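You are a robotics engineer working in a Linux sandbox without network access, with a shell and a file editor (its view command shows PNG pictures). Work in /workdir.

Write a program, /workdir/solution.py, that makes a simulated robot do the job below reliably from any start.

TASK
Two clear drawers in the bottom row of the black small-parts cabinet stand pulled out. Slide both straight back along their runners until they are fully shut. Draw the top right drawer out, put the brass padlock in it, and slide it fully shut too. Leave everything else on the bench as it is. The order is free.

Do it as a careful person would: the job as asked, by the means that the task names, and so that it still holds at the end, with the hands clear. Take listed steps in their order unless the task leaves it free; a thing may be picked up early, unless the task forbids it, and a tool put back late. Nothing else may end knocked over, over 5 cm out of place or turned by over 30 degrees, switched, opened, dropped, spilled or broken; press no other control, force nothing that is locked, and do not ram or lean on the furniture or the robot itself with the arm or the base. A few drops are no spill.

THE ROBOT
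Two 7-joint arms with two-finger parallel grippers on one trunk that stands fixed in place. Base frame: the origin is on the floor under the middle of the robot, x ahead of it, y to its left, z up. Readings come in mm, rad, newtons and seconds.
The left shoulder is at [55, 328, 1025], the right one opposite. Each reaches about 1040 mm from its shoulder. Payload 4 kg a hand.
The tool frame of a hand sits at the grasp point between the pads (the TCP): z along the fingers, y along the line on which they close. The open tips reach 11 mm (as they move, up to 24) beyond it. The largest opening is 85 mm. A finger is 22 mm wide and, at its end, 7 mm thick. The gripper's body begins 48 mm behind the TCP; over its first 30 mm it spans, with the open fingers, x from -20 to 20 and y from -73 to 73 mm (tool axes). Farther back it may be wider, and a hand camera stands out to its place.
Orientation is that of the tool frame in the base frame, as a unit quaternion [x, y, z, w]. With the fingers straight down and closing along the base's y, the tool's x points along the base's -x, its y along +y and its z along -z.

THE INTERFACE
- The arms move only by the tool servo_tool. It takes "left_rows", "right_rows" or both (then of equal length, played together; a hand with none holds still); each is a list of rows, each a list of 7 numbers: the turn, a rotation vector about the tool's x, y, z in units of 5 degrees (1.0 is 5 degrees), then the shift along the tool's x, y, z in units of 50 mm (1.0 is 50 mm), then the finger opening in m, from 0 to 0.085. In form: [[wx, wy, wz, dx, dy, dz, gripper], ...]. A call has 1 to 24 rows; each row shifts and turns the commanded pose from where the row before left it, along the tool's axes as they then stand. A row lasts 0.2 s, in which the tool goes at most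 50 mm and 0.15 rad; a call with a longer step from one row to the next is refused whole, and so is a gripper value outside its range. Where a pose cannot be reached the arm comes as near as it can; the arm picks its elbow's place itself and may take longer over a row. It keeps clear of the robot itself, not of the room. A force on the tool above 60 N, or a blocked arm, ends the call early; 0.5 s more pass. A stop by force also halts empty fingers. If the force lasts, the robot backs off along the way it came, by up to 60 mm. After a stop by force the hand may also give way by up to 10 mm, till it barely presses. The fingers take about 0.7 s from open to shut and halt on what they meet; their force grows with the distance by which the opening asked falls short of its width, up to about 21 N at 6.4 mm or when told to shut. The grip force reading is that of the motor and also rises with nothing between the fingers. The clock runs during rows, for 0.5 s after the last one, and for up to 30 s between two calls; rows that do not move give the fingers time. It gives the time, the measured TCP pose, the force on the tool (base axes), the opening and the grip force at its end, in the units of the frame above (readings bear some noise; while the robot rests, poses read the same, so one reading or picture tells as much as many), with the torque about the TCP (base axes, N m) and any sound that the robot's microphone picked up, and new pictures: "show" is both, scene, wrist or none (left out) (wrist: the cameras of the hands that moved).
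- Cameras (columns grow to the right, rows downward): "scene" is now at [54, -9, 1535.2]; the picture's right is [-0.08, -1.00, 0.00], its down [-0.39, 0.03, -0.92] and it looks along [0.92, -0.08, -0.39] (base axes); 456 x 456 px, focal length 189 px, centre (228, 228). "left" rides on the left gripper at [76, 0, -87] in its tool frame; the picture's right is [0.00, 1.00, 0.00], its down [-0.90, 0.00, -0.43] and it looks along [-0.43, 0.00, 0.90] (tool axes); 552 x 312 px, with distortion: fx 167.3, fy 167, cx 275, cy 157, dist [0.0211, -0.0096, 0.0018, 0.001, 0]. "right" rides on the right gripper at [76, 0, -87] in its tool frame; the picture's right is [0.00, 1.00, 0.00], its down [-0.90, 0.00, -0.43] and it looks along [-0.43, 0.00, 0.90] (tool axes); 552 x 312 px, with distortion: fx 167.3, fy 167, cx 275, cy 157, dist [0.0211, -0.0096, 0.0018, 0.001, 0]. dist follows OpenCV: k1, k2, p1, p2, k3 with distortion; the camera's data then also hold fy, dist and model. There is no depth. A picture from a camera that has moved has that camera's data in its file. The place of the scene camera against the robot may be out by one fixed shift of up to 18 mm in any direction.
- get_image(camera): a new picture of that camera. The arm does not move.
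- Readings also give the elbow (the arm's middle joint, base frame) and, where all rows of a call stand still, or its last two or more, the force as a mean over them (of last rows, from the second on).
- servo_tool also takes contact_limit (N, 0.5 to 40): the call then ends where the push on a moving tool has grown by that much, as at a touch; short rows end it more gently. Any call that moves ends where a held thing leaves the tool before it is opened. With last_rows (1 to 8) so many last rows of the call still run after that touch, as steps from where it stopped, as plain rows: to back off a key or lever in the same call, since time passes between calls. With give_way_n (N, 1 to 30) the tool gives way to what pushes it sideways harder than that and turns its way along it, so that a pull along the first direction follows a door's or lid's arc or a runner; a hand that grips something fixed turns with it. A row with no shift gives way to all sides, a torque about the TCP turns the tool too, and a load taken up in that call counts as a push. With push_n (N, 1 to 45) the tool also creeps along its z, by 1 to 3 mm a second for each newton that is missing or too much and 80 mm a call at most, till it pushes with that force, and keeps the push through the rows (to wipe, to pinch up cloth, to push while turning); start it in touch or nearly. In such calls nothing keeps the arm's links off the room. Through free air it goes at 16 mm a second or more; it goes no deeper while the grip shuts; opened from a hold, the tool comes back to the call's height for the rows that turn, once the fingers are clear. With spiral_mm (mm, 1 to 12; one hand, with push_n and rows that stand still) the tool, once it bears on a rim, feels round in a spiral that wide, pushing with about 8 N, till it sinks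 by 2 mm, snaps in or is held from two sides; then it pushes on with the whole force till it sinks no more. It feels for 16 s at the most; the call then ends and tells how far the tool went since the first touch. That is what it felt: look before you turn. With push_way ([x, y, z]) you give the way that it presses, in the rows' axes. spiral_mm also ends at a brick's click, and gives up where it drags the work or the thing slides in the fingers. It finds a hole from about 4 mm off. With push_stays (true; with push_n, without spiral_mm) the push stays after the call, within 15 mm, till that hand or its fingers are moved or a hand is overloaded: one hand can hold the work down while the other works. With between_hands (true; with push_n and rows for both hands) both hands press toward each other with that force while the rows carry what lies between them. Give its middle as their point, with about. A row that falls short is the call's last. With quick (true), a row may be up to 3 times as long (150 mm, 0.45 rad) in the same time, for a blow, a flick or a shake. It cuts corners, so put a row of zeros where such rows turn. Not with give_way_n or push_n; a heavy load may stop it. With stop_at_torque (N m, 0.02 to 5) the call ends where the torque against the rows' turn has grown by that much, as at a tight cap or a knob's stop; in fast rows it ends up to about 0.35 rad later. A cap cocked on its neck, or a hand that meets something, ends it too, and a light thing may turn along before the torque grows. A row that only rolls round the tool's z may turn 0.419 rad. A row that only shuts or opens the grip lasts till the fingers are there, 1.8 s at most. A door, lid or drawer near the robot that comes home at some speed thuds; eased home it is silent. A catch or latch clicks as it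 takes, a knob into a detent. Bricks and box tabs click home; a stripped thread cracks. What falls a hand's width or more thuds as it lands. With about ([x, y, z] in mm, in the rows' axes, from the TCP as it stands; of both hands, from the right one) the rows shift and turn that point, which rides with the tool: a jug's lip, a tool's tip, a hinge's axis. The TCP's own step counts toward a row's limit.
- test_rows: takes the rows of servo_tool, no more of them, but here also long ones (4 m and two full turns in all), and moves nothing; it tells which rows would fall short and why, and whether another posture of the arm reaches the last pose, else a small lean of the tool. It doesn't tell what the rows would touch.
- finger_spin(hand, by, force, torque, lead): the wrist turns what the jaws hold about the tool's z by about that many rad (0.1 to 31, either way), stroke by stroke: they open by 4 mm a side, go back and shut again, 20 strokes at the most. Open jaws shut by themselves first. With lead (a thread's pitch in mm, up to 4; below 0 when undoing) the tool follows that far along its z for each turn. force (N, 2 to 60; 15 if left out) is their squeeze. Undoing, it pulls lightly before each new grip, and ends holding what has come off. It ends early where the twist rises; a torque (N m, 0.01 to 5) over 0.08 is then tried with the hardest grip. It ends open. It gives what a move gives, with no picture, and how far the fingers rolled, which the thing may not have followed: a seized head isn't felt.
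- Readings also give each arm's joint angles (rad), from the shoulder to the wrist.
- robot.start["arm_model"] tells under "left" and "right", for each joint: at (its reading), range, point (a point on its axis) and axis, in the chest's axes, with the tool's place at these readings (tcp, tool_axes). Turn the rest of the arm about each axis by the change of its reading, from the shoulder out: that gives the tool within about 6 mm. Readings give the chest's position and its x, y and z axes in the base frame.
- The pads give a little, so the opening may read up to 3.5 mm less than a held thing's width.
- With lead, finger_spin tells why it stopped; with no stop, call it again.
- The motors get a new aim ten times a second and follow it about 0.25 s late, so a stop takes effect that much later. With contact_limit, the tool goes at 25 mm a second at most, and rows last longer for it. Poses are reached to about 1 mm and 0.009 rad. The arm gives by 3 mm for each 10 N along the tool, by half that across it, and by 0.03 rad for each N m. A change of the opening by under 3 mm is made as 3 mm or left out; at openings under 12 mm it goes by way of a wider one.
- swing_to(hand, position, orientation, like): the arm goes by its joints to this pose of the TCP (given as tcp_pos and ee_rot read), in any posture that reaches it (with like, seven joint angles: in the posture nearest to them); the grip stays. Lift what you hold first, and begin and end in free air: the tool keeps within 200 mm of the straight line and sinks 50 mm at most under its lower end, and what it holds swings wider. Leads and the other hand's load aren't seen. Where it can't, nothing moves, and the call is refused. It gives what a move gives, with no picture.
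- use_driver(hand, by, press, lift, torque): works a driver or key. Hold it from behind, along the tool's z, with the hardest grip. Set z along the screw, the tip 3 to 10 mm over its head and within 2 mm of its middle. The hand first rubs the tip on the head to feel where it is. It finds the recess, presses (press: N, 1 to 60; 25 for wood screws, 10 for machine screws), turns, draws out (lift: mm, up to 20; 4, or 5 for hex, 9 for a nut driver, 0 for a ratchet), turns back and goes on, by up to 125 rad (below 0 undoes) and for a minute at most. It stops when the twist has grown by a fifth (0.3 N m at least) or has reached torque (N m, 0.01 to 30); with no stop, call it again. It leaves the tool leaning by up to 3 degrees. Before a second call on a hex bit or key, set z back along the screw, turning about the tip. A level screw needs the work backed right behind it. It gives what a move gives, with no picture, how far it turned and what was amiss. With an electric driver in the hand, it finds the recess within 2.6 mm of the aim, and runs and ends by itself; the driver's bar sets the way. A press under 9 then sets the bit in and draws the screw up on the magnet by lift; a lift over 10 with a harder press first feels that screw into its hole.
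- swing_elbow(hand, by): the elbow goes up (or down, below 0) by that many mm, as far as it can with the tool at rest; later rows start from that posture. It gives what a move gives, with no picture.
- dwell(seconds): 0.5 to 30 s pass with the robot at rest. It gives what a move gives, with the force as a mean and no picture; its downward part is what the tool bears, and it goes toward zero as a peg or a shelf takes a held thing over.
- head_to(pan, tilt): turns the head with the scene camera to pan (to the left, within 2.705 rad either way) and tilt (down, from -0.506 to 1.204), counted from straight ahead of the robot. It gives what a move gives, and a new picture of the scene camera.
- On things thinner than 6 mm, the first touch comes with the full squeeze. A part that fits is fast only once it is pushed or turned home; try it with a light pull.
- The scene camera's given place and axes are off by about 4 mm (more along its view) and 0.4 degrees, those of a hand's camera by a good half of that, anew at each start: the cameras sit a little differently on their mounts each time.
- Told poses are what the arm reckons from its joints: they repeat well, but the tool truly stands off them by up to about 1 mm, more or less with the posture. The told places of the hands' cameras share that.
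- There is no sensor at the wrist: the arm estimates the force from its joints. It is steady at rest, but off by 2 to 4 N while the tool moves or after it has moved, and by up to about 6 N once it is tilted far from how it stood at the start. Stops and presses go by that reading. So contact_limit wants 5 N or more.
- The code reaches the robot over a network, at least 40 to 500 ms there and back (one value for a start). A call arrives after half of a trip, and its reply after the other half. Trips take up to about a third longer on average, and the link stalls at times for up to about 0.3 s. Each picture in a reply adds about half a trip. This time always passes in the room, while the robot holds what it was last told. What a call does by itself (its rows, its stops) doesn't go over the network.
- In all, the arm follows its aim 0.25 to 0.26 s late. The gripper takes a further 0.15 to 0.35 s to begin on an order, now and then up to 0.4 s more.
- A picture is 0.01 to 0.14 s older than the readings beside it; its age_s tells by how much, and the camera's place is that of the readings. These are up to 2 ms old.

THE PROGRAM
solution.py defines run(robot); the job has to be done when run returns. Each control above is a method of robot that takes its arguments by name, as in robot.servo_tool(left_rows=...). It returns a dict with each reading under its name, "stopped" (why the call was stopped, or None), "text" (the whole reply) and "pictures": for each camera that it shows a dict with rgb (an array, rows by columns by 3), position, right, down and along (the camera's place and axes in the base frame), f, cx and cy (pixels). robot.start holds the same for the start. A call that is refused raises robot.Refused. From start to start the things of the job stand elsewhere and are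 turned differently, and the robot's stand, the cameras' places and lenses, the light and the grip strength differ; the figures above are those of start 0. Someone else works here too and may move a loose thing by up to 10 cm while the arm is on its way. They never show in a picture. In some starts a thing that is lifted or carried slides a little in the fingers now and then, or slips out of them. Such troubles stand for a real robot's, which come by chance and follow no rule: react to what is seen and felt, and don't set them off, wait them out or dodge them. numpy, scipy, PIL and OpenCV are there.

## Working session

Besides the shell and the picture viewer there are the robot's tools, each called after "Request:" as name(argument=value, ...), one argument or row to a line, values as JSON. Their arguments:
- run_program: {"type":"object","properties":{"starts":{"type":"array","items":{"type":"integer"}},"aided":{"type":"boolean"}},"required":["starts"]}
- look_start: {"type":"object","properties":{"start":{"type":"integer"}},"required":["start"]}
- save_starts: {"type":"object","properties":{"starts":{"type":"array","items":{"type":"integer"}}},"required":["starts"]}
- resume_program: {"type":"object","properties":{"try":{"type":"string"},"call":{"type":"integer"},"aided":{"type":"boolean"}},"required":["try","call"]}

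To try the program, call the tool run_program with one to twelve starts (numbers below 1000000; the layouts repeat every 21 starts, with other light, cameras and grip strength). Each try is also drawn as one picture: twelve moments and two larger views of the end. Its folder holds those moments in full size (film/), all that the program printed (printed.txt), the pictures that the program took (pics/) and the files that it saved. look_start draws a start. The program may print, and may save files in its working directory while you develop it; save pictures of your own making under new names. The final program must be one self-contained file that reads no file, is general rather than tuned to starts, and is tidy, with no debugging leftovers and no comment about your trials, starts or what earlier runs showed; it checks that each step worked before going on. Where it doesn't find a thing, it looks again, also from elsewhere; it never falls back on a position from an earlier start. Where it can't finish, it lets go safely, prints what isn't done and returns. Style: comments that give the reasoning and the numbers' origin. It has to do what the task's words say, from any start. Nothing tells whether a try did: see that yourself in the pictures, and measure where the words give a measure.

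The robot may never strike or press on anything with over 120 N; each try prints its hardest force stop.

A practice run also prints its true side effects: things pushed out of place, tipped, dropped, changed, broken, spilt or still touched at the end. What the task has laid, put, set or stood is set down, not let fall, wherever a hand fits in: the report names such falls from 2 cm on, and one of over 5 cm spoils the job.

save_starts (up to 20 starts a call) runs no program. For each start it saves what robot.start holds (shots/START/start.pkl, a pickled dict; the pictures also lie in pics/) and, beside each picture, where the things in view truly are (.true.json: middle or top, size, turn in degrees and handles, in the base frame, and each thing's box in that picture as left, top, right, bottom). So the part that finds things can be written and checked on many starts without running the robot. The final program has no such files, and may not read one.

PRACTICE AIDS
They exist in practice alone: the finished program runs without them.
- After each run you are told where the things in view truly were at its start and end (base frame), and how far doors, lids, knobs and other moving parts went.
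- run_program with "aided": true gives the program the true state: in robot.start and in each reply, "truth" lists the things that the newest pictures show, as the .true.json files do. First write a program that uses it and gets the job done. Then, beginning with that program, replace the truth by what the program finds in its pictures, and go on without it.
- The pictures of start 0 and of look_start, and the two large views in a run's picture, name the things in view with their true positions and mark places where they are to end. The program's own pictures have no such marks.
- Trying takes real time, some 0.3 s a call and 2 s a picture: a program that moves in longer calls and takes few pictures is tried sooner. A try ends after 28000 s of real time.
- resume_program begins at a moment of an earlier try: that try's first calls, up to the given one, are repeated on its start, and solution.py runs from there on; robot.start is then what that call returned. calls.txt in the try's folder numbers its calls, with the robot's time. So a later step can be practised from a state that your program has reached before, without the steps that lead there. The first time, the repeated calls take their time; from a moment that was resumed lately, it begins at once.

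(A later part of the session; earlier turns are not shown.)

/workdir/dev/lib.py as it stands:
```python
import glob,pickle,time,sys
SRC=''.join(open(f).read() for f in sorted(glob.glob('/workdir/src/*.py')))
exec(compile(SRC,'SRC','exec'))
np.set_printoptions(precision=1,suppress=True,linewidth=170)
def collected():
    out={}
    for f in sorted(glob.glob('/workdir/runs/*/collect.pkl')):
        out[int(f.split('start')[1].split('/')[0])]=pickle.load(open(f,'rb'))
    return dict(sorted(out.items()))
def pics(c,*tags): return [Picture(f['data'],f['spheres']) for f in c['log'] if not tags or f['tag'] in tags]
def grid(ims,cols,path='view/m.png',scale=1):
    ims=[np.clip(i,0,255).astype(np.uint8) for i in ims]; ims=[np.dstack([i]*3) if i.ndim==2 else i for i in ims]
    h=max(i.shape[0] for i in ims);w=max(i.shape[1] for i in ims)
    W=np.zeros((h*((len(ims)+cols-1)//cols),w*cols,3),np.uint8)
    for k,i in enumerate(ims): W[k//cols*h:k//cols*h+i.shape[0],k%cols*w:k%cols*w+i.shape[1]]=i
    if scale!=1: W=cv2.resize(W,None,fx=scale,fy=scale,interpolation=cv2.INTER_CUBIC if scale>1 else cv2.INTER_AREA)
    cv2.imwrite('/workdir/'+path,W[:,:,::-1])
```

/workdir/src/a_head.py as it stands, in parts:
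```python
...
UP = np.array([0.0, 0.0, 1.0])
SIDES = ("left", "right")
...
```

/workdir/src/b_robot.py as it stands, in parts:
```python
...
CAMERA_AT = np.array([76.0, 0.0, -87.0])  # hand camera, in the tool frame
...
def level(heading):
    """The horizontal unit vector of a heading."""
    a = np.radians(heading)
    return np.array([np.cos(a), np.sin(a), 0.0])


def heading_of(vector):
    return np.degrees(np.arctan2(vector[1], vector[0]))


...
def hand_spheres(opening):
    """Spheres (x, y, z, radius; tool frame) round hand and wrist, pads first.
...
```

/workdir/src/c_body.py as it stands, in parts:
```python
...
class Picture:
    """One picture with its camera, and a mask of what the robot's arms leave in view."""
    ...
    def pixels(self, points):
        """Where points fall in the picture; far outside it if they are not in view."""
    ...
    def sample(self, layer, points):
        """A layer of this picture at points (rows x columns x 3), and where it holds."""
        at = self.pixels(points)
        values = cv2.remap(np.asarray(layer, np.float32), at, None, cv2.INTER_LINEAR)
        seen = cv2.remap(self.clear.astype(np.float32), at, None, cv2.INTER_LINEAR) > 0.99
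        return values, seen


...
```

View /workdir/view/m.png

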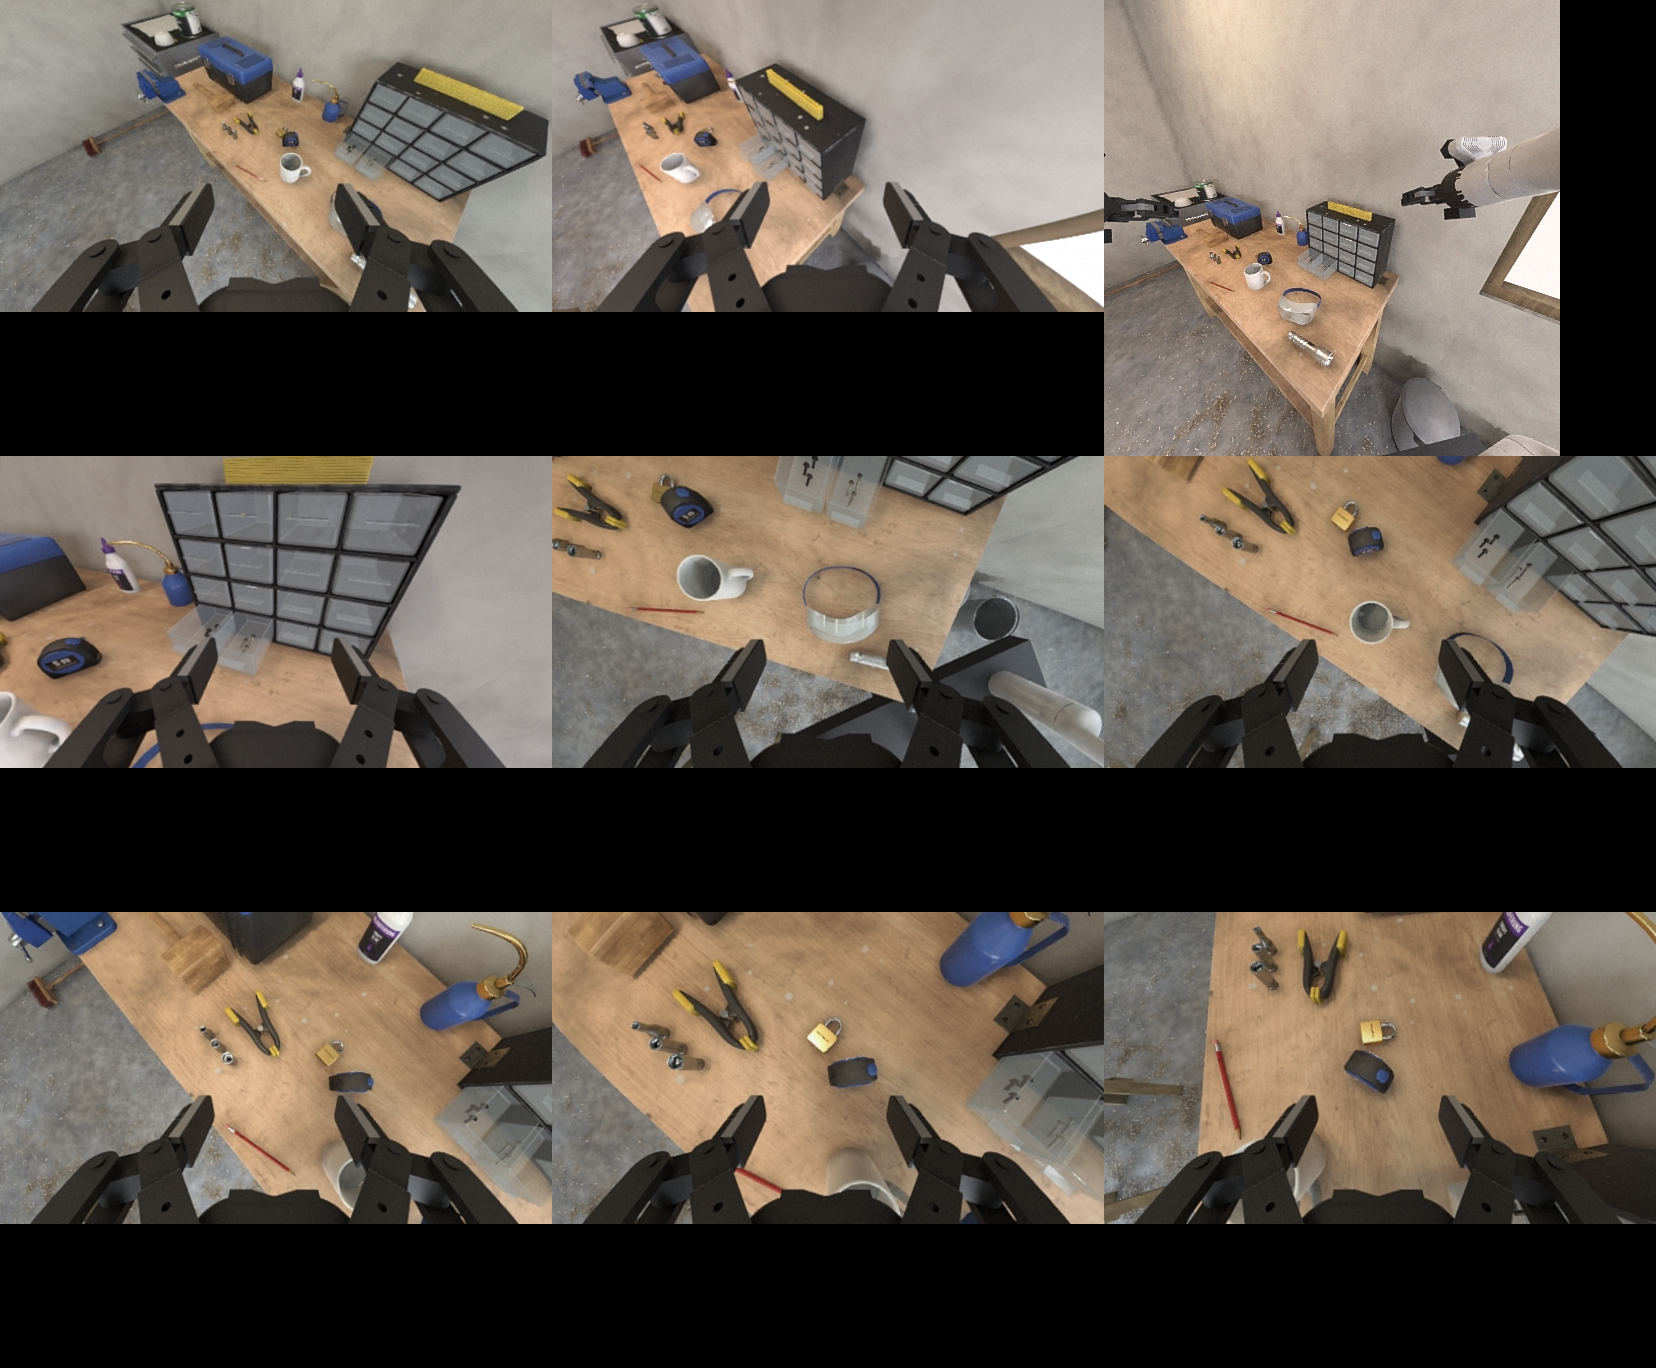

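```bash
cd /workdir; cat > src/d_cabinet.py <<'E'


# ---------------------------------------------------------------- the cabinet

# The cabinet's build, measured on pictures of it and by touch.
CABINET = np.array([400.0, 156.0, 300.0])   # width, depth, height
COLUMNS = 97.0 * (np.arange(4) - 1.5)       # drawer middles, to the right of the middle
ROWS = 40.5 + 73.0 * np.arange(4)           # drawer middles, above the bench
FRONT = np.array([88.0, 62.0])              # a drawer's front, flush with the frame when shut
TAB = np.array([56.0, 16.0, 3.5])           # its tab: width, depth, height above the middle
TRAVEL = 125.0                              # a drawer stops this far out
FLOOR, RIM = -28.5, 30.0                    # its floor and rim, from its middle


class Cabinet:
    """The cabinet's frame: from the foot of its face to the right, outward and up."""

    def __init__(self, origin, heading):
        self.origin = np.asarray(origin, float)
        self.heading = heading          # the way in which the drawers shut
        self.axes = np.array([level(heading - 90), -level(heading), UP])

    def world(self, right, out, up):
        return self.origin + np.stack(np.broadcast_arrays(right, out, up), -1) @ self.axes

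    def local(self, points):
        return (points - self.origin) @ self.axes.T


def face_pattern(step):
    """Grid over the face (right, up) and its look: pale fronts between black bars."""
    right, up = np.meshgrid(np.arange(-194, 195, step), np.arange(4, 297, step))
    inside = np.minimum(FRONT[0] / 2 - np.abs(right[..., None] - COLUMNS).min(2),
                        FRONT[1] / 2 - np.abs(up[..., None] - ROWS).min(2))
    return right, up, np.clip(0.5 + inside / (2 * step), 0, 1).astype(np.float32)


def shades(picture):
    """Brightness on a log scale, so that the bars stand out alike in any light."""
    return np.log(picture.grey + 10)


def spot_cabinet(pictures):
    """Try every upright plane within reach for the grid of drawers, in all pictures at once."""
    step = 6.0
    pattern = face_pattern(step)[2]
    flats = []
    for picture in pictures:
        matrix = np.array([[picture.focal[0], 0, picture.middle[0]],
                           [0, picture.focal[1], picture.middle[1]], [0, 0, 1]])
        flats.append((cv2.undistort(shades(picture), matrix, picture.lens), matrix @ picture.axes, picture.place))
    best = (-1.0, None)
    for heading, distance in itertools.product(np.arange(-90, 91, 7.5), np.arange(150, 1200, 15.0)):
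        plane = Cabinet(level(heading) * distance + level(heading + 90) * 1200 + UP * 650, heading)
        score = 0.0
        for flat, camera, place in flats:
            if plane.local(place)[1] > 100:       # only a camera in front of the face sees it
                mapping = camera @ np.column_stack([plane.axes[0] * step, UP * step, plane.origin - place])
                face = cv2.warpPerspective(flat, mapping, (400, 125), borderMode=cv2.BORDER_REPLICATE,
                                           flags=cv2.INTER_LINEAR | cv2.WARP_INVERSE_MAP)
                score = score + cv2.matchTemplate(face, pattern, cv2.TM_CCOEFF_NORMED).clip(0) / len(flats)
        if np.max(score) > best[0]:
            row, column = np.unravel_index(np.argmax(score), np.shape(score)) if np.ndim(score) else (0, 0)
            best = (np.max(score), Cabinet(plane.world(column * step + 194, 0, row * step - 4), heading))
    return best[1]


def fit_cabinet(cabinet, pictures):
    """Shift and turn the grid till it lies best on the bars; gives it and its correlation."""
    def moved(change):
        return Cabinet(cabinet.world(*change[:3]), cabinet.heading + change[3] / 3.5)   # mm at its ends

    def misfit(change, right, up, pattern, layers):
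        points = moved(change).world(right, 0, up)
        total = count = 0.0
        for picture, layer in zip(pictures, layers):
            values, seen = picture.sample(layer, points)
            if seen.mean() > 0.3:
                total += np.corrcoef(values[seen], pattern[seen])[0, 1] * seen.sum()
                count += seen.sum()
        return -total / max(count, 1)

    for step, blur in ((6.0, 1.2), (2.0, 0.5)):
        layers = [cv2.GaussianBlur(shades(picture), (0, 0), blur) for picture in pictures]
        best = optimize.minimize(misfit, np.zeros(4), (*face_pattern(step), layers), method="Nelder-Mead",
                                 options={"initial_simplex": np.eye(5, 4, -1) * step, "xatol": 0.1, "fatol": 1e-4})
        cabinet = moved(best.x)
    return cabinet, -best.fun
E
cat > dev/t2.py <<'E'
exec(open('dev/lib.py').read())
C=collected()
for s,c in C.items():
    T=Cabinet(c['O'],heading_of(-c['a']))
    t=time.time()
    home=pics(c,'home')
    k=spot_cabinet(home); t1=time.time()
    e=lambda k:(T.local(k.origin),round(k.heading-T.heading,1))
    k2,sc=fit_cabinet(k,home); t2=time.time()
    k3,sc3=fit_cabinet(k2,pics(c,'cab'))
    print(s,*e(k),'|',*e(k2),round(sc,2),'|',*e(k3),round(sc3,2),'t',round(t1-t,1),round(t2-t1,1))
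E
python dev/t2.py
```

```text
0 [ 7.9 -0.5  6. ] 0.0 | [-3.8 -7.4 -2.8] -0.2 0.51 | [-2.5 -9.7 -3.3] -0.1 0.88 t 7.4 1.0
2 [-4.   3.9  6. ] 0.0 | [-2.7 -2.7 -0.9] 0.0 0.61 | [-2.7  0.4 -0.6] -0.1 0.86 t 7.0 1.0
3 [-0.3 -5.7  0. ] 0.0 | [-1.5 -2.6  2.9] 0.1 0.61 | [-3.  -3.8 -0.1] -0.1 0.87 t 7.1 0.9
4 [ 1.9  4.1 12. ] 0.0 | [-1.9 -0.6  6.2] -0.0 0.69 | [-2.7 -7.3 -1.4] -0.2 0.88 t 7.4 0.6
5 [  3.5 -11.   -6. ] 0.0 | [ 2.  -8.5 -2.8] -0.5 0.74 | [ 0.9 -7.3 -1.8] 0.1 0.88 t 8.2 0.9
7 [ -2.5 -11.   -6. ] 0.0 | [ -5.3 -14.5  -8.5] -0.0 0.59 | [-1.8 -8.7 -1.3] -0.4 0.87 t 8.6 1.1
10 [-2.6  4.   6. ] 0.0 | [-1.1 -2.5  1.2] -0.0 0.66 | [-1.9 -7.9 -2.8] 0.0 0.88 t 7.6 0.7
12 [ 0.5 -6.   0. ] 0.0 | [ 2.4  5.3 16.9] -0.2 0.65 | [-0.5 -5.8 -2.1] -0.2 0.82 t 7.4 1.4
13 [-5.5 -6.  -6. ] 0.0 | [-0.5 -2.7 -2.7] -0.0 0.56 | [ 2.  -3.  -1.5] -0.2 0.85 t 8.4 0.9
15 [13.9 14.5 18. ] 0.0 | [-0.7 -4.1  4.5] 0.8 0.49 | [ 0.1 -0.3 -4.8] -0.1 0.87 t 7.6 1.6
18 [  1.5 -11.    6. ] 0.0 | [-1.9 -4.3  9.7] -0.3 0.75 | [-3.8 -6.7  7. ] -0.0 0.88 t 9.1 1.5
19 [-1.9 -5.7 -6. ] 0.0 | [ -4.1  -7.1 -10.2] 0.1 0.52 | [ 3.1 -3.6 -1. ] -0.3 0.87 t 10.5 1.1
```

```bash
cd /workdir; cat > dev/t3.py <<'E'
exec(open('dev/lib.py').read())
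C=collected()
ims=[]
AX=np.array([[0,1,0],[-np.cos(np.radians(25.5)),0,-np.sin(np.radians(25.5))],[-np.sin(np.radians(25.5)),0,np.cos(np.radians(25.5))]])
for s in (0,2,18,15,7,13):
    c=C[s]
    f=[f for f in c['log'] if f['tag']=='near'][0]
    p=Picture(f['data'],f['spheres'])
    R=p.axes.T@AX  # tool axes in base
    tcp=p.place-R@CAMERA_AT
    S=5
    im=cv2.resize(p.rgb[170:260,165:385],None,fx=S,fy=S,interpolation=cv2.INTER_CUBIC).clip(0,255)
    im=255*(im/255)**.6
    for j in (-1,1):
        for x,y,z in itertools.product((-11,11),(42.5,49.5),(11,-26)):
            u=(p.pixels(tcp+R@np.array([x,y*j,z]))-[165,170]+.5)*S-.5
            cv2.circle(im,tuple(np.round(u).astype(int).tolist()),2,(255,0,0),-1)
    cv2.putText(im,f"{s} {f['cam']}",(5,20),0,.7,(255,0,255),2)
    ims.append(im); print(s,p.focal,p.middle,p.lens*100)
grid(ims[:6],2,scale=.8)
E
python dev/t3.py
```

```text
0 [167.3 167. ] [275. 157.] [ 2.1 -1.   0.2  0.1  0. ]
2 [167.3 167. ] [275. 157.] [ 2.1 -1.   0.2  0.1  0. ]
18 [167.3 167. ] [275. 157.] [ 2.1 -1.   0.2  0.1  0. ]
15 [167.3 167. ] [275. 157.] [ 2.1 -1.   0.2  0.1  0. ]
7 [167.3 167. ] [275. 157.] [ 2.1 -1.   0.2  0.1  0. ]
13 [167.3 167. ] [275. 157.] [ 2.1 -1.   0.2  0.1  0. ]
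```

View /workdir/view/m.png

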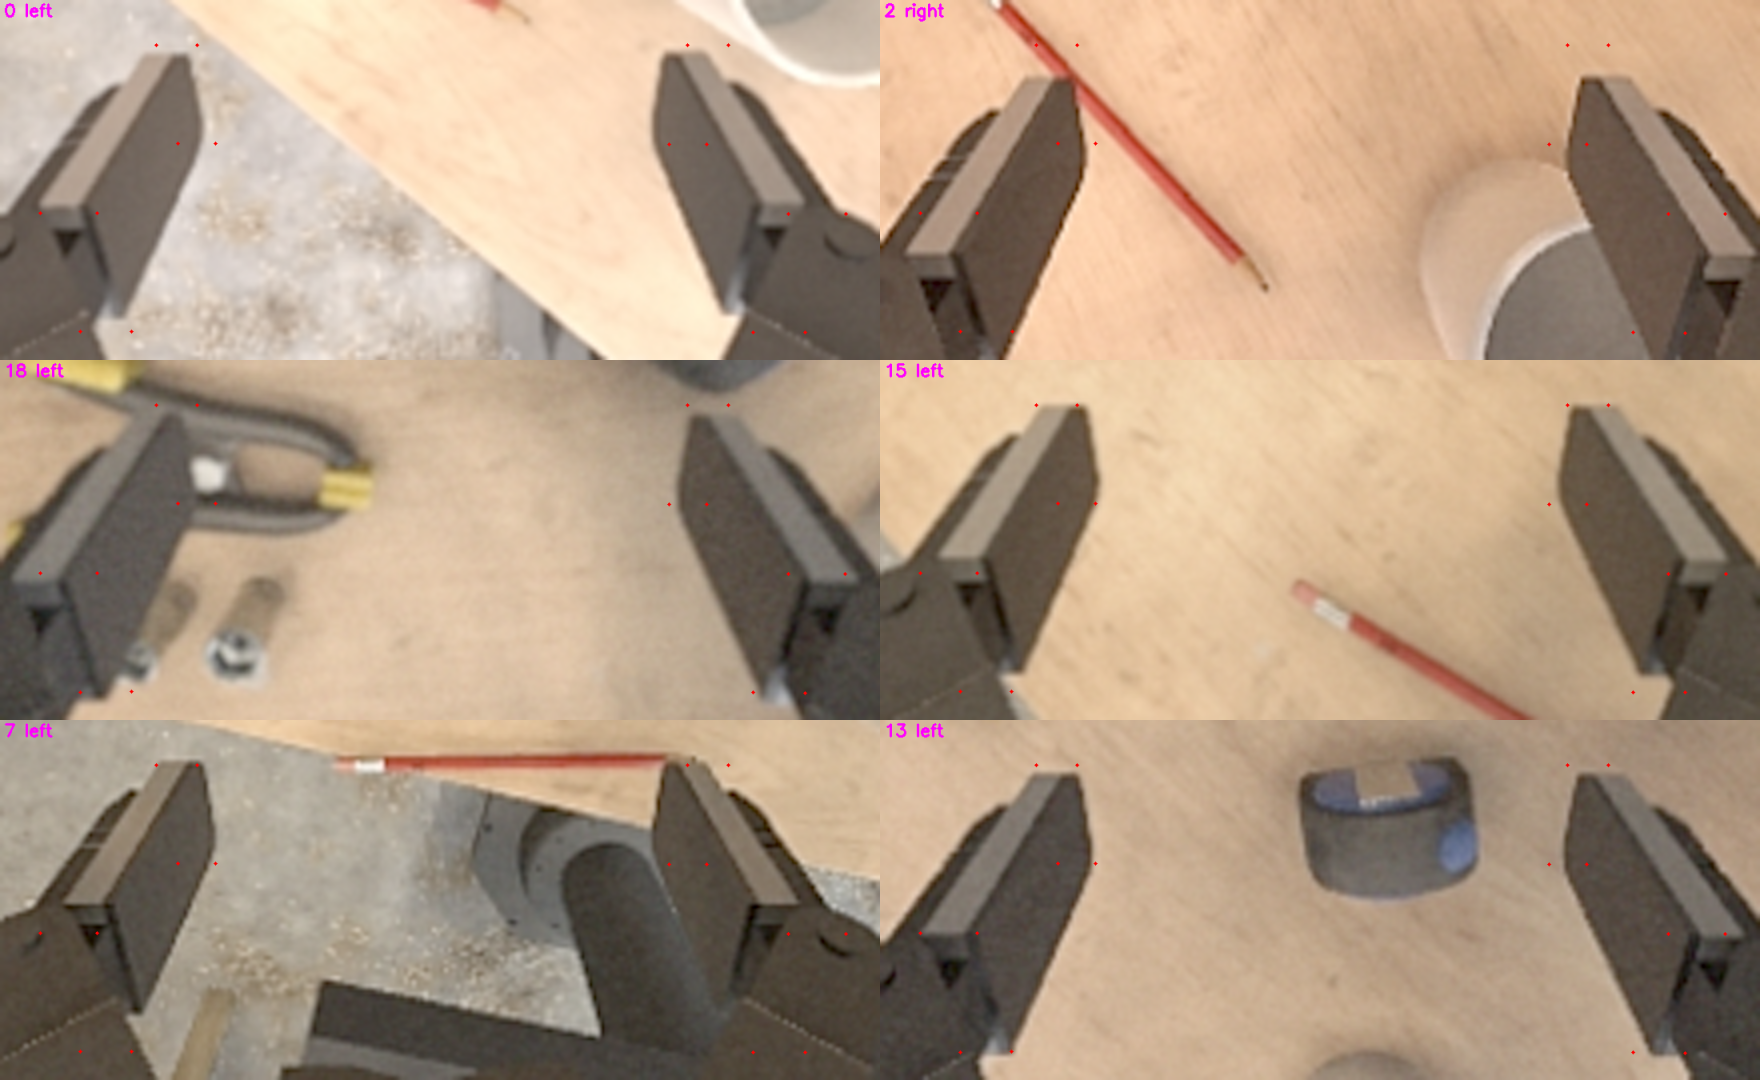

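```bash
cd /workdir; cat > dev/t4.py <<'E'
exec(open('dev/lib.py').read())
C=collected()
AX=np.array([[0,1,0],[-np.cos(np.radians(25.5)),0,-np.sin(np.radians(25.5))],[-np.sin(np.radians(25.5)),0,np.cos(np.radians(25.5))]])
def pose_of(f):
    cen=f['spheres'][0]; n=len(cen)//2; cen=cen[:n] if f['cam']=='left' else cen[n:]
    h=hand_spheres(85.)[:,:3]; k=slice(28,len(h))
    A=h[k]-h[k].mean(0); B=cen[k]-cen[k].mean(0)
    R=Rotation.align_vectors(B,A)[0].as_matrix()
    return cen[k].mean(0)-R@h[k].mean(0),R
def outline():
    pts=[];nrm=[]
    for j in (-1,1):
        for a,b,n in (((9,43.5,11),(9,48.5,11),(1,0,1)),((11,49.5,5),(11,49.5,-3),(0,1,0)),((6,42.5,11),(-6,42.5,11),(0,-1,0)),((-11,42.5,-2),(-11,42.5,-22),(0,-1,0))):
            pts.append(np.linspace(a,b,8)*[1,j,1]); nrm.append(np.tile(np.array(n)/np.linalg.norm(n)*[1,j,1],(8,1)))
    return np.vstack(pts),np.vstack(nrm)
def shift(ps):
    pts,nrm=outline()
    best=np.zeros(3)
    for span,step in ((10,1.),(1.5,.25)):
        g=np.arange(-span,span+.01,step)
        S=best+np.array(list(itertools.product(g,g,g)))
        sc=0
        for p,(tcp,R) in ps:
            L=np.log(p.grey+10)
            v=[p.sample(L,tcp+(pts+k*nrm-S[:,None])@R.T)[0] for k in (1,-1)]
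            sc=sc+(v[0]-v[1]).mean(1)/len(ps)
        best=S[np.argmax(sc)]
    return best,sc.max()
if __name__=='__main__':
  E0=[];E1=[]
  for s,c in C.items():
    sh={}
    for side in SIDES:
        ps=[(Picture(f['data'],f['spheres']),pose_of(f)) for f in c['log'] if f['cam']==side]
        each=np.array([shift([p])[0] for p in ps])
        sh[side]=shift(ps[:2])[0]
        p,(tcp,R)=ps[0]
        print(s,side,'cam',R.T@(p.place-tcp),'shift',sh[side],'spread',np.abs(each-sh[side]).max(0),len(ps))
    T=Cabinet(c['O'],heading_of(-c['a']))
    f=[f for f in c['log'] if f['tag']=='cab'][0]
    p=Picture(f['data'],f['spheres'])
    k,_=fit_cabinet(T,[p]); E0.append(T.local(k.origin))
    p.place=p.place+pose_of(f)[1]@sh[f['cam']]
    k,_=fit_cabinet(T,[p]); E1.append(T.local(k.origin))
    print('    ',E0[-1],E1[-1])
  print(np.mean(E0,0),np.std(E0,0),np.mean(E1,0),np.std(E1,0))
E
python dev/t4.py
```

```text
0 left cam [ 75.3   0.2 -85.8] shift [ 1.2  2.2 -3.8] spread [0.5 0.5 0.8] 5
0 right cam [ 76.5  -1.1 -87. ] shift [ 1.8  0.5 -5.2] spread [0.5 0.8 0.2] 3
     [-2.6 -9.8 -3.4] [-0.9 -5.4 -0.6]
2 left cam [ 75.4   0.4 -86.2] shift [-2.2 -1.5 -2.2] spread [0. 0. 0.] 1
2 right cam [ 76.9  -0.5 -86.2] shift [-0.5  0.8  5.2] spread [4.5 1.2 6.5] 7
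     [-2.8  0.1 -1. ] [-2.7 -5.  -2.4]
3 left cam [ 75.2   0.9 -86.2] shift [-1.   1.5  0.2] spread [0.5 0.5 0.8] 5
3 right cam [ 76.9  -0.4 -86. ] shift [-2.2  1.   1.5] spread [0.2 1.5 0.5] 3
     [-2.9 -3.7 -0.2] [-2.2 -5.  -2.7]
4 left cam [ 75.3   0.5 -86.6] shift [-3.   0.2  4.2] spread [0.2 0.5 0.5] 6
4 right cam [ 76.1   0.8 -86.4] shift [-0.8  0.  -2.2] spread [0.2 0.2 1. ] 2
     [-2.7 -7.2 -1.4] [-2.  -4.9 -1.6]
5 left cam [ 74.8   0.2 -87.3] shift [0.  3.2 5. ] spread [5.2 2.5 6. ] 5
5 right cam [ 75.6   1.2 -87.6] shift [-2.  -1.2 -1. ] spread [1.  0.2 0.5] 3
     [ 0.8 -7.3 -1.8] [-0.4 -5.9 -3.6]
7 left cam [ 75.5  -1.2 -86.4] shift [ 2.2  3.  -7.8] spread [1.2 1.  1. ] 6
7 right cam [ 75.2  -0.9 -88.3] shift [ 6.   4.  -8.2] spread [6.  2.5 6.2] 2
     [-1.8 -8.7 -1.3] [ 3.  -2.2  6.3]
10 left cam [ 75.    0.5 -86.8] shift [-1.5 -2.8  3.5] spread [1.  0.5 0.5] 5
10 right cam [ 76.6   0.6 -85.9] shift [ 0.2 -0.8 -1.8] spread [0.5 1.  0.8] 3
     [-1.8 -8.  -2.9] [-2.1 -6.1 -2.2]
12 left cam [ 75.2   0.4 -86.1] shift [ 2.   3.8 -3.5] spread [5.8 3.2 7.2] 7
12 right cam [ 76.4  -0.5 -85.7] shift [ 9.2  3.2 -1.2] spread [0. 0. 0.] 1
     [-0.5 -5.9 -2.1] [ 3.3 -3.8  1.3]
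13 left cam [ 75.1   0.8 -87.2] shift [-1.5 -2.   2.8] spread [1.  1.2 1.2] 7
13 right cam [ 76.1   1.1 -86.8] shift [ 4.  -1.  -1.8] spread [0. 0. 0.] 1
     [ 2.  -2.9 -1.3] [ 0.  -4.5 -4.1]
15 left cam [ 75.2  -0.7 -86.7] shift [-1.  -0.5 -1.5] spread [0.5 0.2 0.8] 5
15 right cam [ 75.3  -0.4 -88. ] shift [2.2 0.  4. ] spread [6.2 2.  7. ] 3
     [ 0.2 -0.5 -4.9] [-1.  -4.5 -3.4]
18 left cam [ 75.6   0.3 -86.1] shift [-3.8  1.   3.2] spread [0.5 0.8 0.8] 5
18 right cam [ 76.8  -1.4 -86.1] shift [-3.8  0.8  2. ] spread [0.5 0.2 1.2] 3
     [-3.7 -6.7  7. ] [-3.1 -8.   2.9]
19 left cam [ 74.9   0.1 -87.3] shift [ 3.   0.5 -3.5] spread [0.5 1.2 0.5] 6
19 right cam [ 75.6   1.  -87.5] shift [-0.5 -2.   2.2] spread [0.8 0.2 0.5] 2
     [ 3.  -3.5 -0.9] [ 0.5 -5.  -1.9]
[-1.1 -5.3 -1.2] [2.  3.1 2.8] [-0.6 -5.  -1. ] [2.  1.3 2.9]
```

```bash
cd /workdir; cat > dev/t5.py <<'E'
exec(open('dev/t4.py').read().split("if __name__")[0])
ims=[]
for s,side in ((4,'left'),(19,'left'),(12,'left')):
    c=C[s]
    ps=[(Picture(f['data'],f['spheres']),pose_of(f)) for f in c['log'] if f['cam']==side]
    sh=np.median([shift([p])[0] for p in ps],0)
    p,(tcp,R)=ps[0]
    S=8
    for im in (np.mean([np.log(q.grey+10) for q,_ in ps],0),np.log(ps[0][0].grey+10)):
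        im=cv2.resize(((im-2.8)*95)[172:272,150:255],None,fx=S,fy=S,interpolation=cv2.INTER_CUBIC).clip(0,255)
        im=np.dstack([im]*3)
        for j in (-1,):
            for P in [np.array(q)*[1,j,1] for q in itertools.product((-11,11),(42.5,49.5),(11,5,-26.5))]+list(outline()[0]):
                u=(p.pixels(tcp+R@(P-sh))-[150,172]+.5)*S-.5
                cv2.circle(im,tuple(np.round(u).astype(int).tolist()),2,(255,0,0),-1)
        ims.append(im)
grid(ims[0::2]+ims[1::2],3,scale=.7)
E
python dev/t5.py
```

```text
(no output)
```

View /workdir/view/m.png

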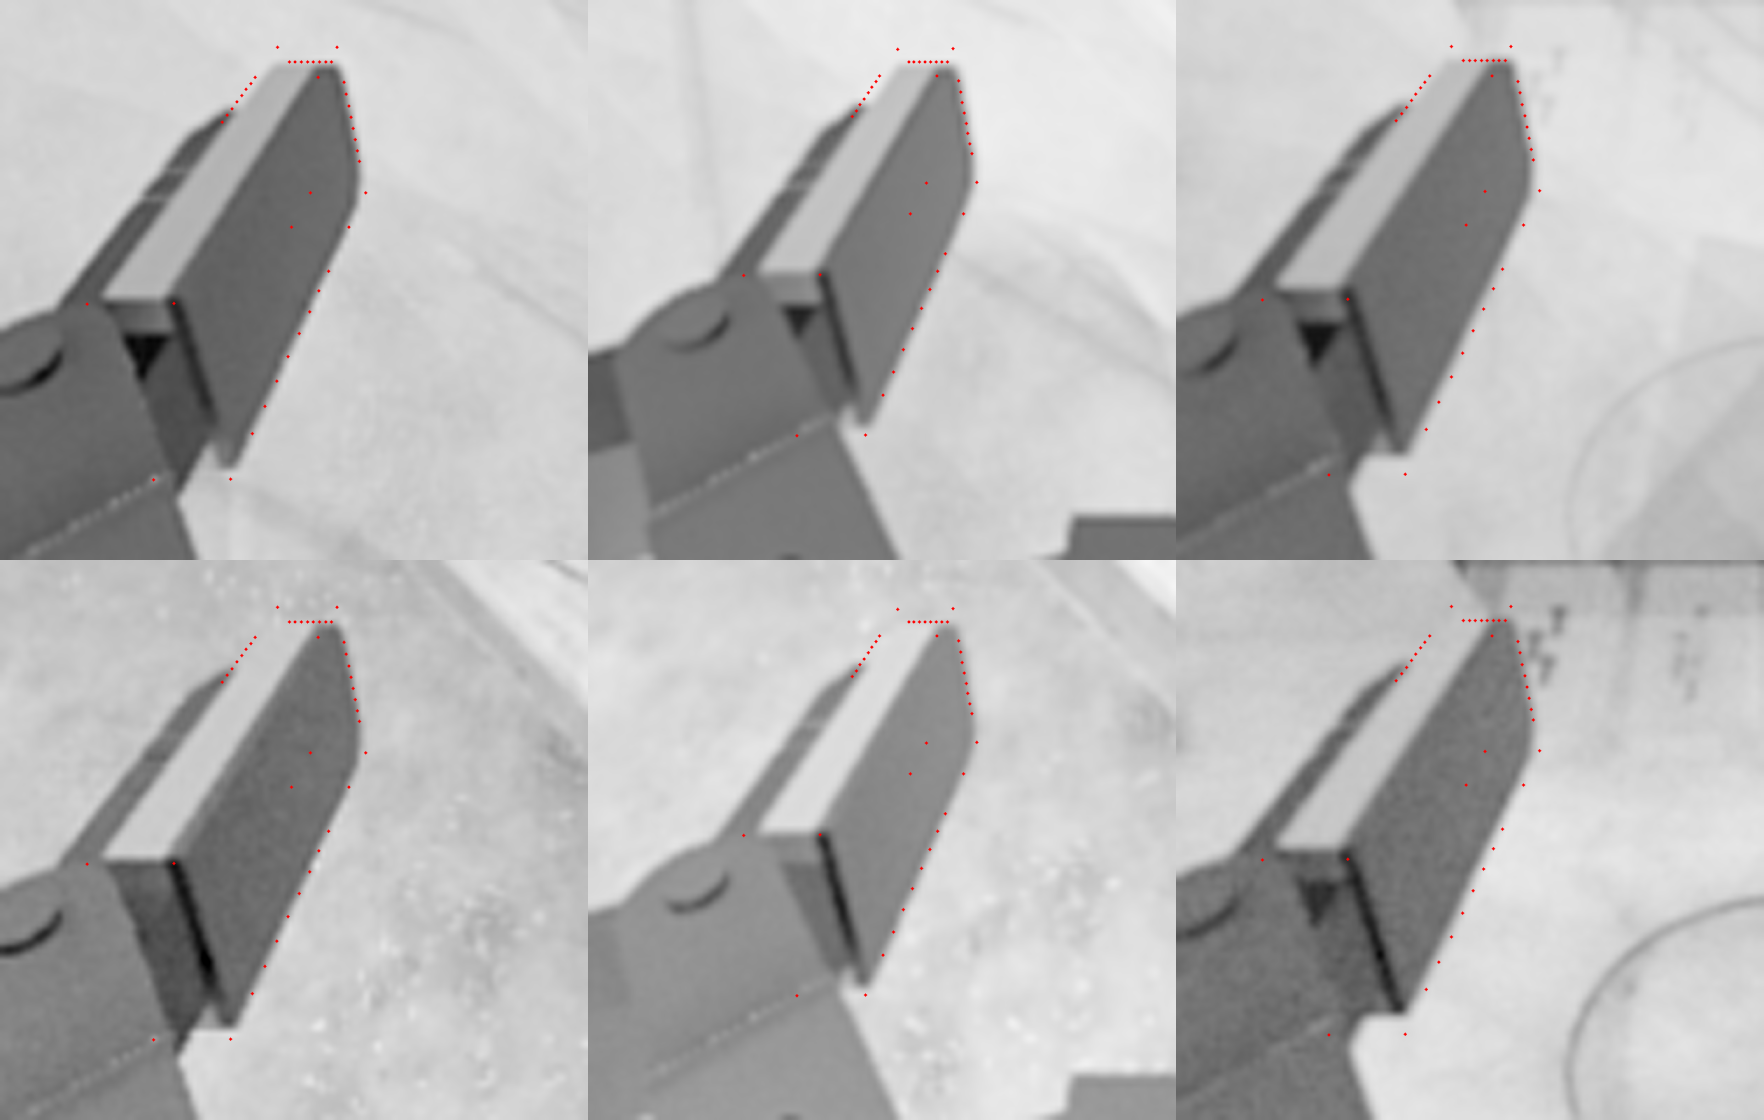

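```bash
cd /workdir; python - <<'E'
s=open('dev/t4.py').read()
a=s.index("        for a,b,n in"); b=s.index("            pts.append")
s=s[:a]+"        for a,b,n in (((11,42.5,2),(11,42.5,-24),(1,0,0)),((6,42.5,11),(-6,42.5,11),(0,0,1)),((-11,42.5,2),(-11,42.5,-24),(-1,0,0)),((11,43.5,-26.5),(11,47.5,-26.5),(0,0,1))):\n"+s[b:]
open('dev/t4.py','w').write(s)
E
python dev/t4.py
```

```text
0 left cam [ 75.3   0.2 -85.8] shift [ 0.5  2.2 -3. ] spread [0.5 0.8 0.8] 5
0 right cam [ 76.5  -1.1 -87. ] shift [ 1.   0.5 -4.8] spread [1.  0.8 0.2] 3
     [-2.6 -9.8 -3.4] [-0.8 -5.6 -1.4]
2 left cam [ 75.4   0.4 -86.2] shift [-2.8 -1.5 -2. ] spread [0. 0. 0.] 1
2 right cam [ 76.9  -0.5 -86.2] shift [-1.8  0.8  6. ] spread [1.  2.2 1. ] 7
     [-2.8  0.1 -1. ] [-2.8 -5.6 -3.9]
3 left cam [ 75.2   0.9 -86.2] shift [-1.8  1.5  0.5] spread [0.5 0.5 0.8] 5
3 right cam [ 76.9  -0.4 -86. ] shift [-2.5  0.8  1.5] spread [0.8 1.2 1. ] 3
     [-2.9 -3.7 -0.2] [-2.4 -4.8 -2.9]
4 left cam [ 75.3   0.5 -86.6] shift [-3.8  0.2  4.2] spread [0.2 0.5 0.5] 6
4 right cam [ 76.1   0.8 -86.4] shift [-1.5  0.  -2. ] spread [0.2 0.5 0.5] 2
     [-2.7 -7.2 -1.4] [-2.  -5.1 -2.5]
5 left cam [ 74.8   0.2 -87.3] shift [-0.8  3.   5.2] spread [0.8 0.5 0.2] 5
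5 right cam [ 75.6   1.2 -87.6] shift [-2.2 -1.2 -0.5] spread [0.2 0.2 0.2] 3
     [ 0.8 -7.3 -1.8] [-0.4 -6.4 -3.9]
7 left cam [ 75.5  -1.2 -86.4] shift [ 1.   2.8 -7. ] spread [0.8 0.8 0.5] 6
7 right cam [ 75.2  -0.9 -88.3] shift [-0.2  1.5 -1.5] spread [0.5 0.2 0. ] 2
     [-1.8 -8.7 -1.3] [-0.1 -7.4 -1.2]
10 left cam [ 75.    0.5 -86.8] shift [-2.2 -2.8  4. ] spread [0.5 0.2 0.5] 5
10 right cam [ 76.6   0.6 -85.9] shift [-0.5 -0.8 -1.5] spread [0.2 1.  1.2] 3
     [-1.8 -8.  -2.9] [-2.2 -6.2 -3. ]
12 left cam [ 75.2   0.4 -86.1] shift [-4.  1.  3.] spread [0.8 0.5 1. ] 7
12 right cam [ 76.4  -0.5 -85.7] shift [-0.2  3.  -1.8] spread [0. 0. 0.] 1
     [-0.5 -5.9 -2.1] [ 0.5 -6.6 -7.3]
13 left cam [ 75.1   0.8 -87.2] shift [-2.2 -2.   2.8] spread [0.8 1.2 1.2] 7
13 right cam [ 76.1   1.1 -86.8] shift [-1.5  1.2  3.8] spread [0. 0. 0.] 1
     [ 2.  -2.9 -1.3] [-0.  -4.1 -4.8]
15 left cam [ 75.2  -0.7 -86.7] shift [-1.8 -0.5 -0.8] spread [0.5 0.2 0.2] 5
15 right cam [ 75.3  -0.4 -88. ] shift [1.8 0.  4. ] spread [0.5 0.8 0.5] 3
     [ 0.2 -0.5 -4.9] [-0.9 -4.4 -3.9]
18 left cam [ 75.6   0.3 -86.1] shift [-4.5  1.   3.8] spread [0.8 0.8 0.8] 5
18 right cam [ 76.8  -1.4 -86.1] shift [-4.2  0.8  2. ] spread [1.  0.2 1.2] 3
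     [-3.7 -6.7  7. ] [-3.1 -7.8  2.4]
19 left cam [ 74.9   0.1 -87.3] shift [ 2.2  0.5 -3. ] spread [0.2 1.2 0.8] 6
19 right cam [ 75.6   1.  -87.5] shift [-1.  -2.   2.5] spread [0.2 0.2 0.5] 2
     [ 3.  -3.5 -0.9] [ 0.4 -5.1 -2.5]
[-1.1 -5.3 -1.2] [2.  3.1 2.8] [-1.2 -5.8 -2.9] [1.2 1.1 2.2]
```

```bash
cd /workdir; cat > dev/t5.py <<'E'
exec(open('dev/t4.py').read().split("if __name__")[0])
ims=[]
for s in (18,4,0,13):
    c=C[s];T=Cabinet(c['O'],heading_of(-c['a']))
    sh={side:shift([(Picture(f['data'],f['spheres']),pose_of(f)) for f in c['log'] if f['cam']==side])[0] for side in SIDES}
    for f in c['log']:
        if f['cam']=='scene': continue
        p=Picture(f['data'],f['spheres']); p.place=p.place+pose_of(f)[1]@sh[f['cam']]
        if f['tag'] in ('cab','home','top'):
            k,sc=fit_cabinet(T,[p]); print(s,f['tag'],f['cam'],T.local(p.place),T.local(k.origin),round(k.heading-T.heading,2),round(sc,2))
        if f['tag']=='cab':
            r,u=np.meshgrid(np.arange(-220,220,.5),np.arange(320,-40,-.5))
            im=p.sample(p.rgb,T.world(r,-5,u))[0]; im=255*(im/255)**.7
            for x in COLUMNS:
                for z in ROWS:
                    cv2.rectangle(im,(int((x-44+220)*2),int((320-z-31)*2)),(int((x+44+220)*2),int((320-z+31)*2)),(255,0,0),1)
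            ims.append(im)
grid(ims,2)
E
python dev/t5.py
```

```text
18 home left [-479.4  539.6  592.4] [-2.3 -4.3 -3. ] -0.2 0.79
18 home right [119.4 540.5 594.2] [-2.1 -9.4  2.5] -0.09 0.88
18 cab right [ 13.4 267.9 292.7] [-3.1 -8.3  2. ] -0.03 0.88
18 top right [-39.3 256.  394.8] [0. 0. 0.] 0.0 0.0
18 top left [-310.   255.4  392.3] [0. 0. 0.] 0.0 0.0
18 top left [-546.7  257.1  392.7] [0. 0. 0.] 0.0 0.0
4 home left [-70.7 566.5 592.9] [-2.8 -5.7 -4.9] -0.25 0.9
4 home right [355.6 145.  598.8] [-2.2 -0.7 -2.3] 0.02 0.53
4 cab right [ 83.  259.6 296.1] [-2.  -5.1 -2.5] -0.15 0.88
4 top left [-37.4 255.7 393. ] [0. 0. 0.] 0.0 0.0
4 top left [-277.9  249.2  392.6] [-2.3 -1.1 -2.5] -0.2 0.81
4 top left [-445.1  309.8  370.2] [0. 0. 0.] 0.0 0.0
0 home left [-67.5 668.1 599.8] [ -3.  -10.6  -2.2] -0.14 0.9
0 home right [356.  247.4 602.5] [ 1.1 -3.8 -1.7] -0.19 0.77
0 cab right [ 74.5 266.3 298.1] [-1.1 -5.6 -1.9] -0.19 0.88
0 top right [-17.1 231.7 403.6] [ 1.2 -5.5 -3.9] -0.13 0.87
0 top left [-242.1  305.5  387.8] [-1.7 -4.7 -1.9] -0.02 0.83
0 top left [-427.7  338.7  364.8] [0. 0. 0.] 0.0 0.0
13 home left [ 69.5 290.4 595.8] [ 0.  -4.6 -6.8] -0.04 0.85
13 home right [673.5 288.8 595.7] [ 3.1 -4.5 -4.7] -0.05 0.78
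13 cab left [  2.1 176.3 342.8] [ 0.5 -4.  -4.5] -0.17 0.85
13 top left [-43.2 256.4 395. ] [0. 0. 0.] 0.0 0.0
13 top left [-277.6  249.4  394.7] [-0.7  1.1 -2.5] -0.14 0.83
13 top left [-521.3  242.5  394.1] [-1.8  2.1 -1.1] 0.15 0.7
```

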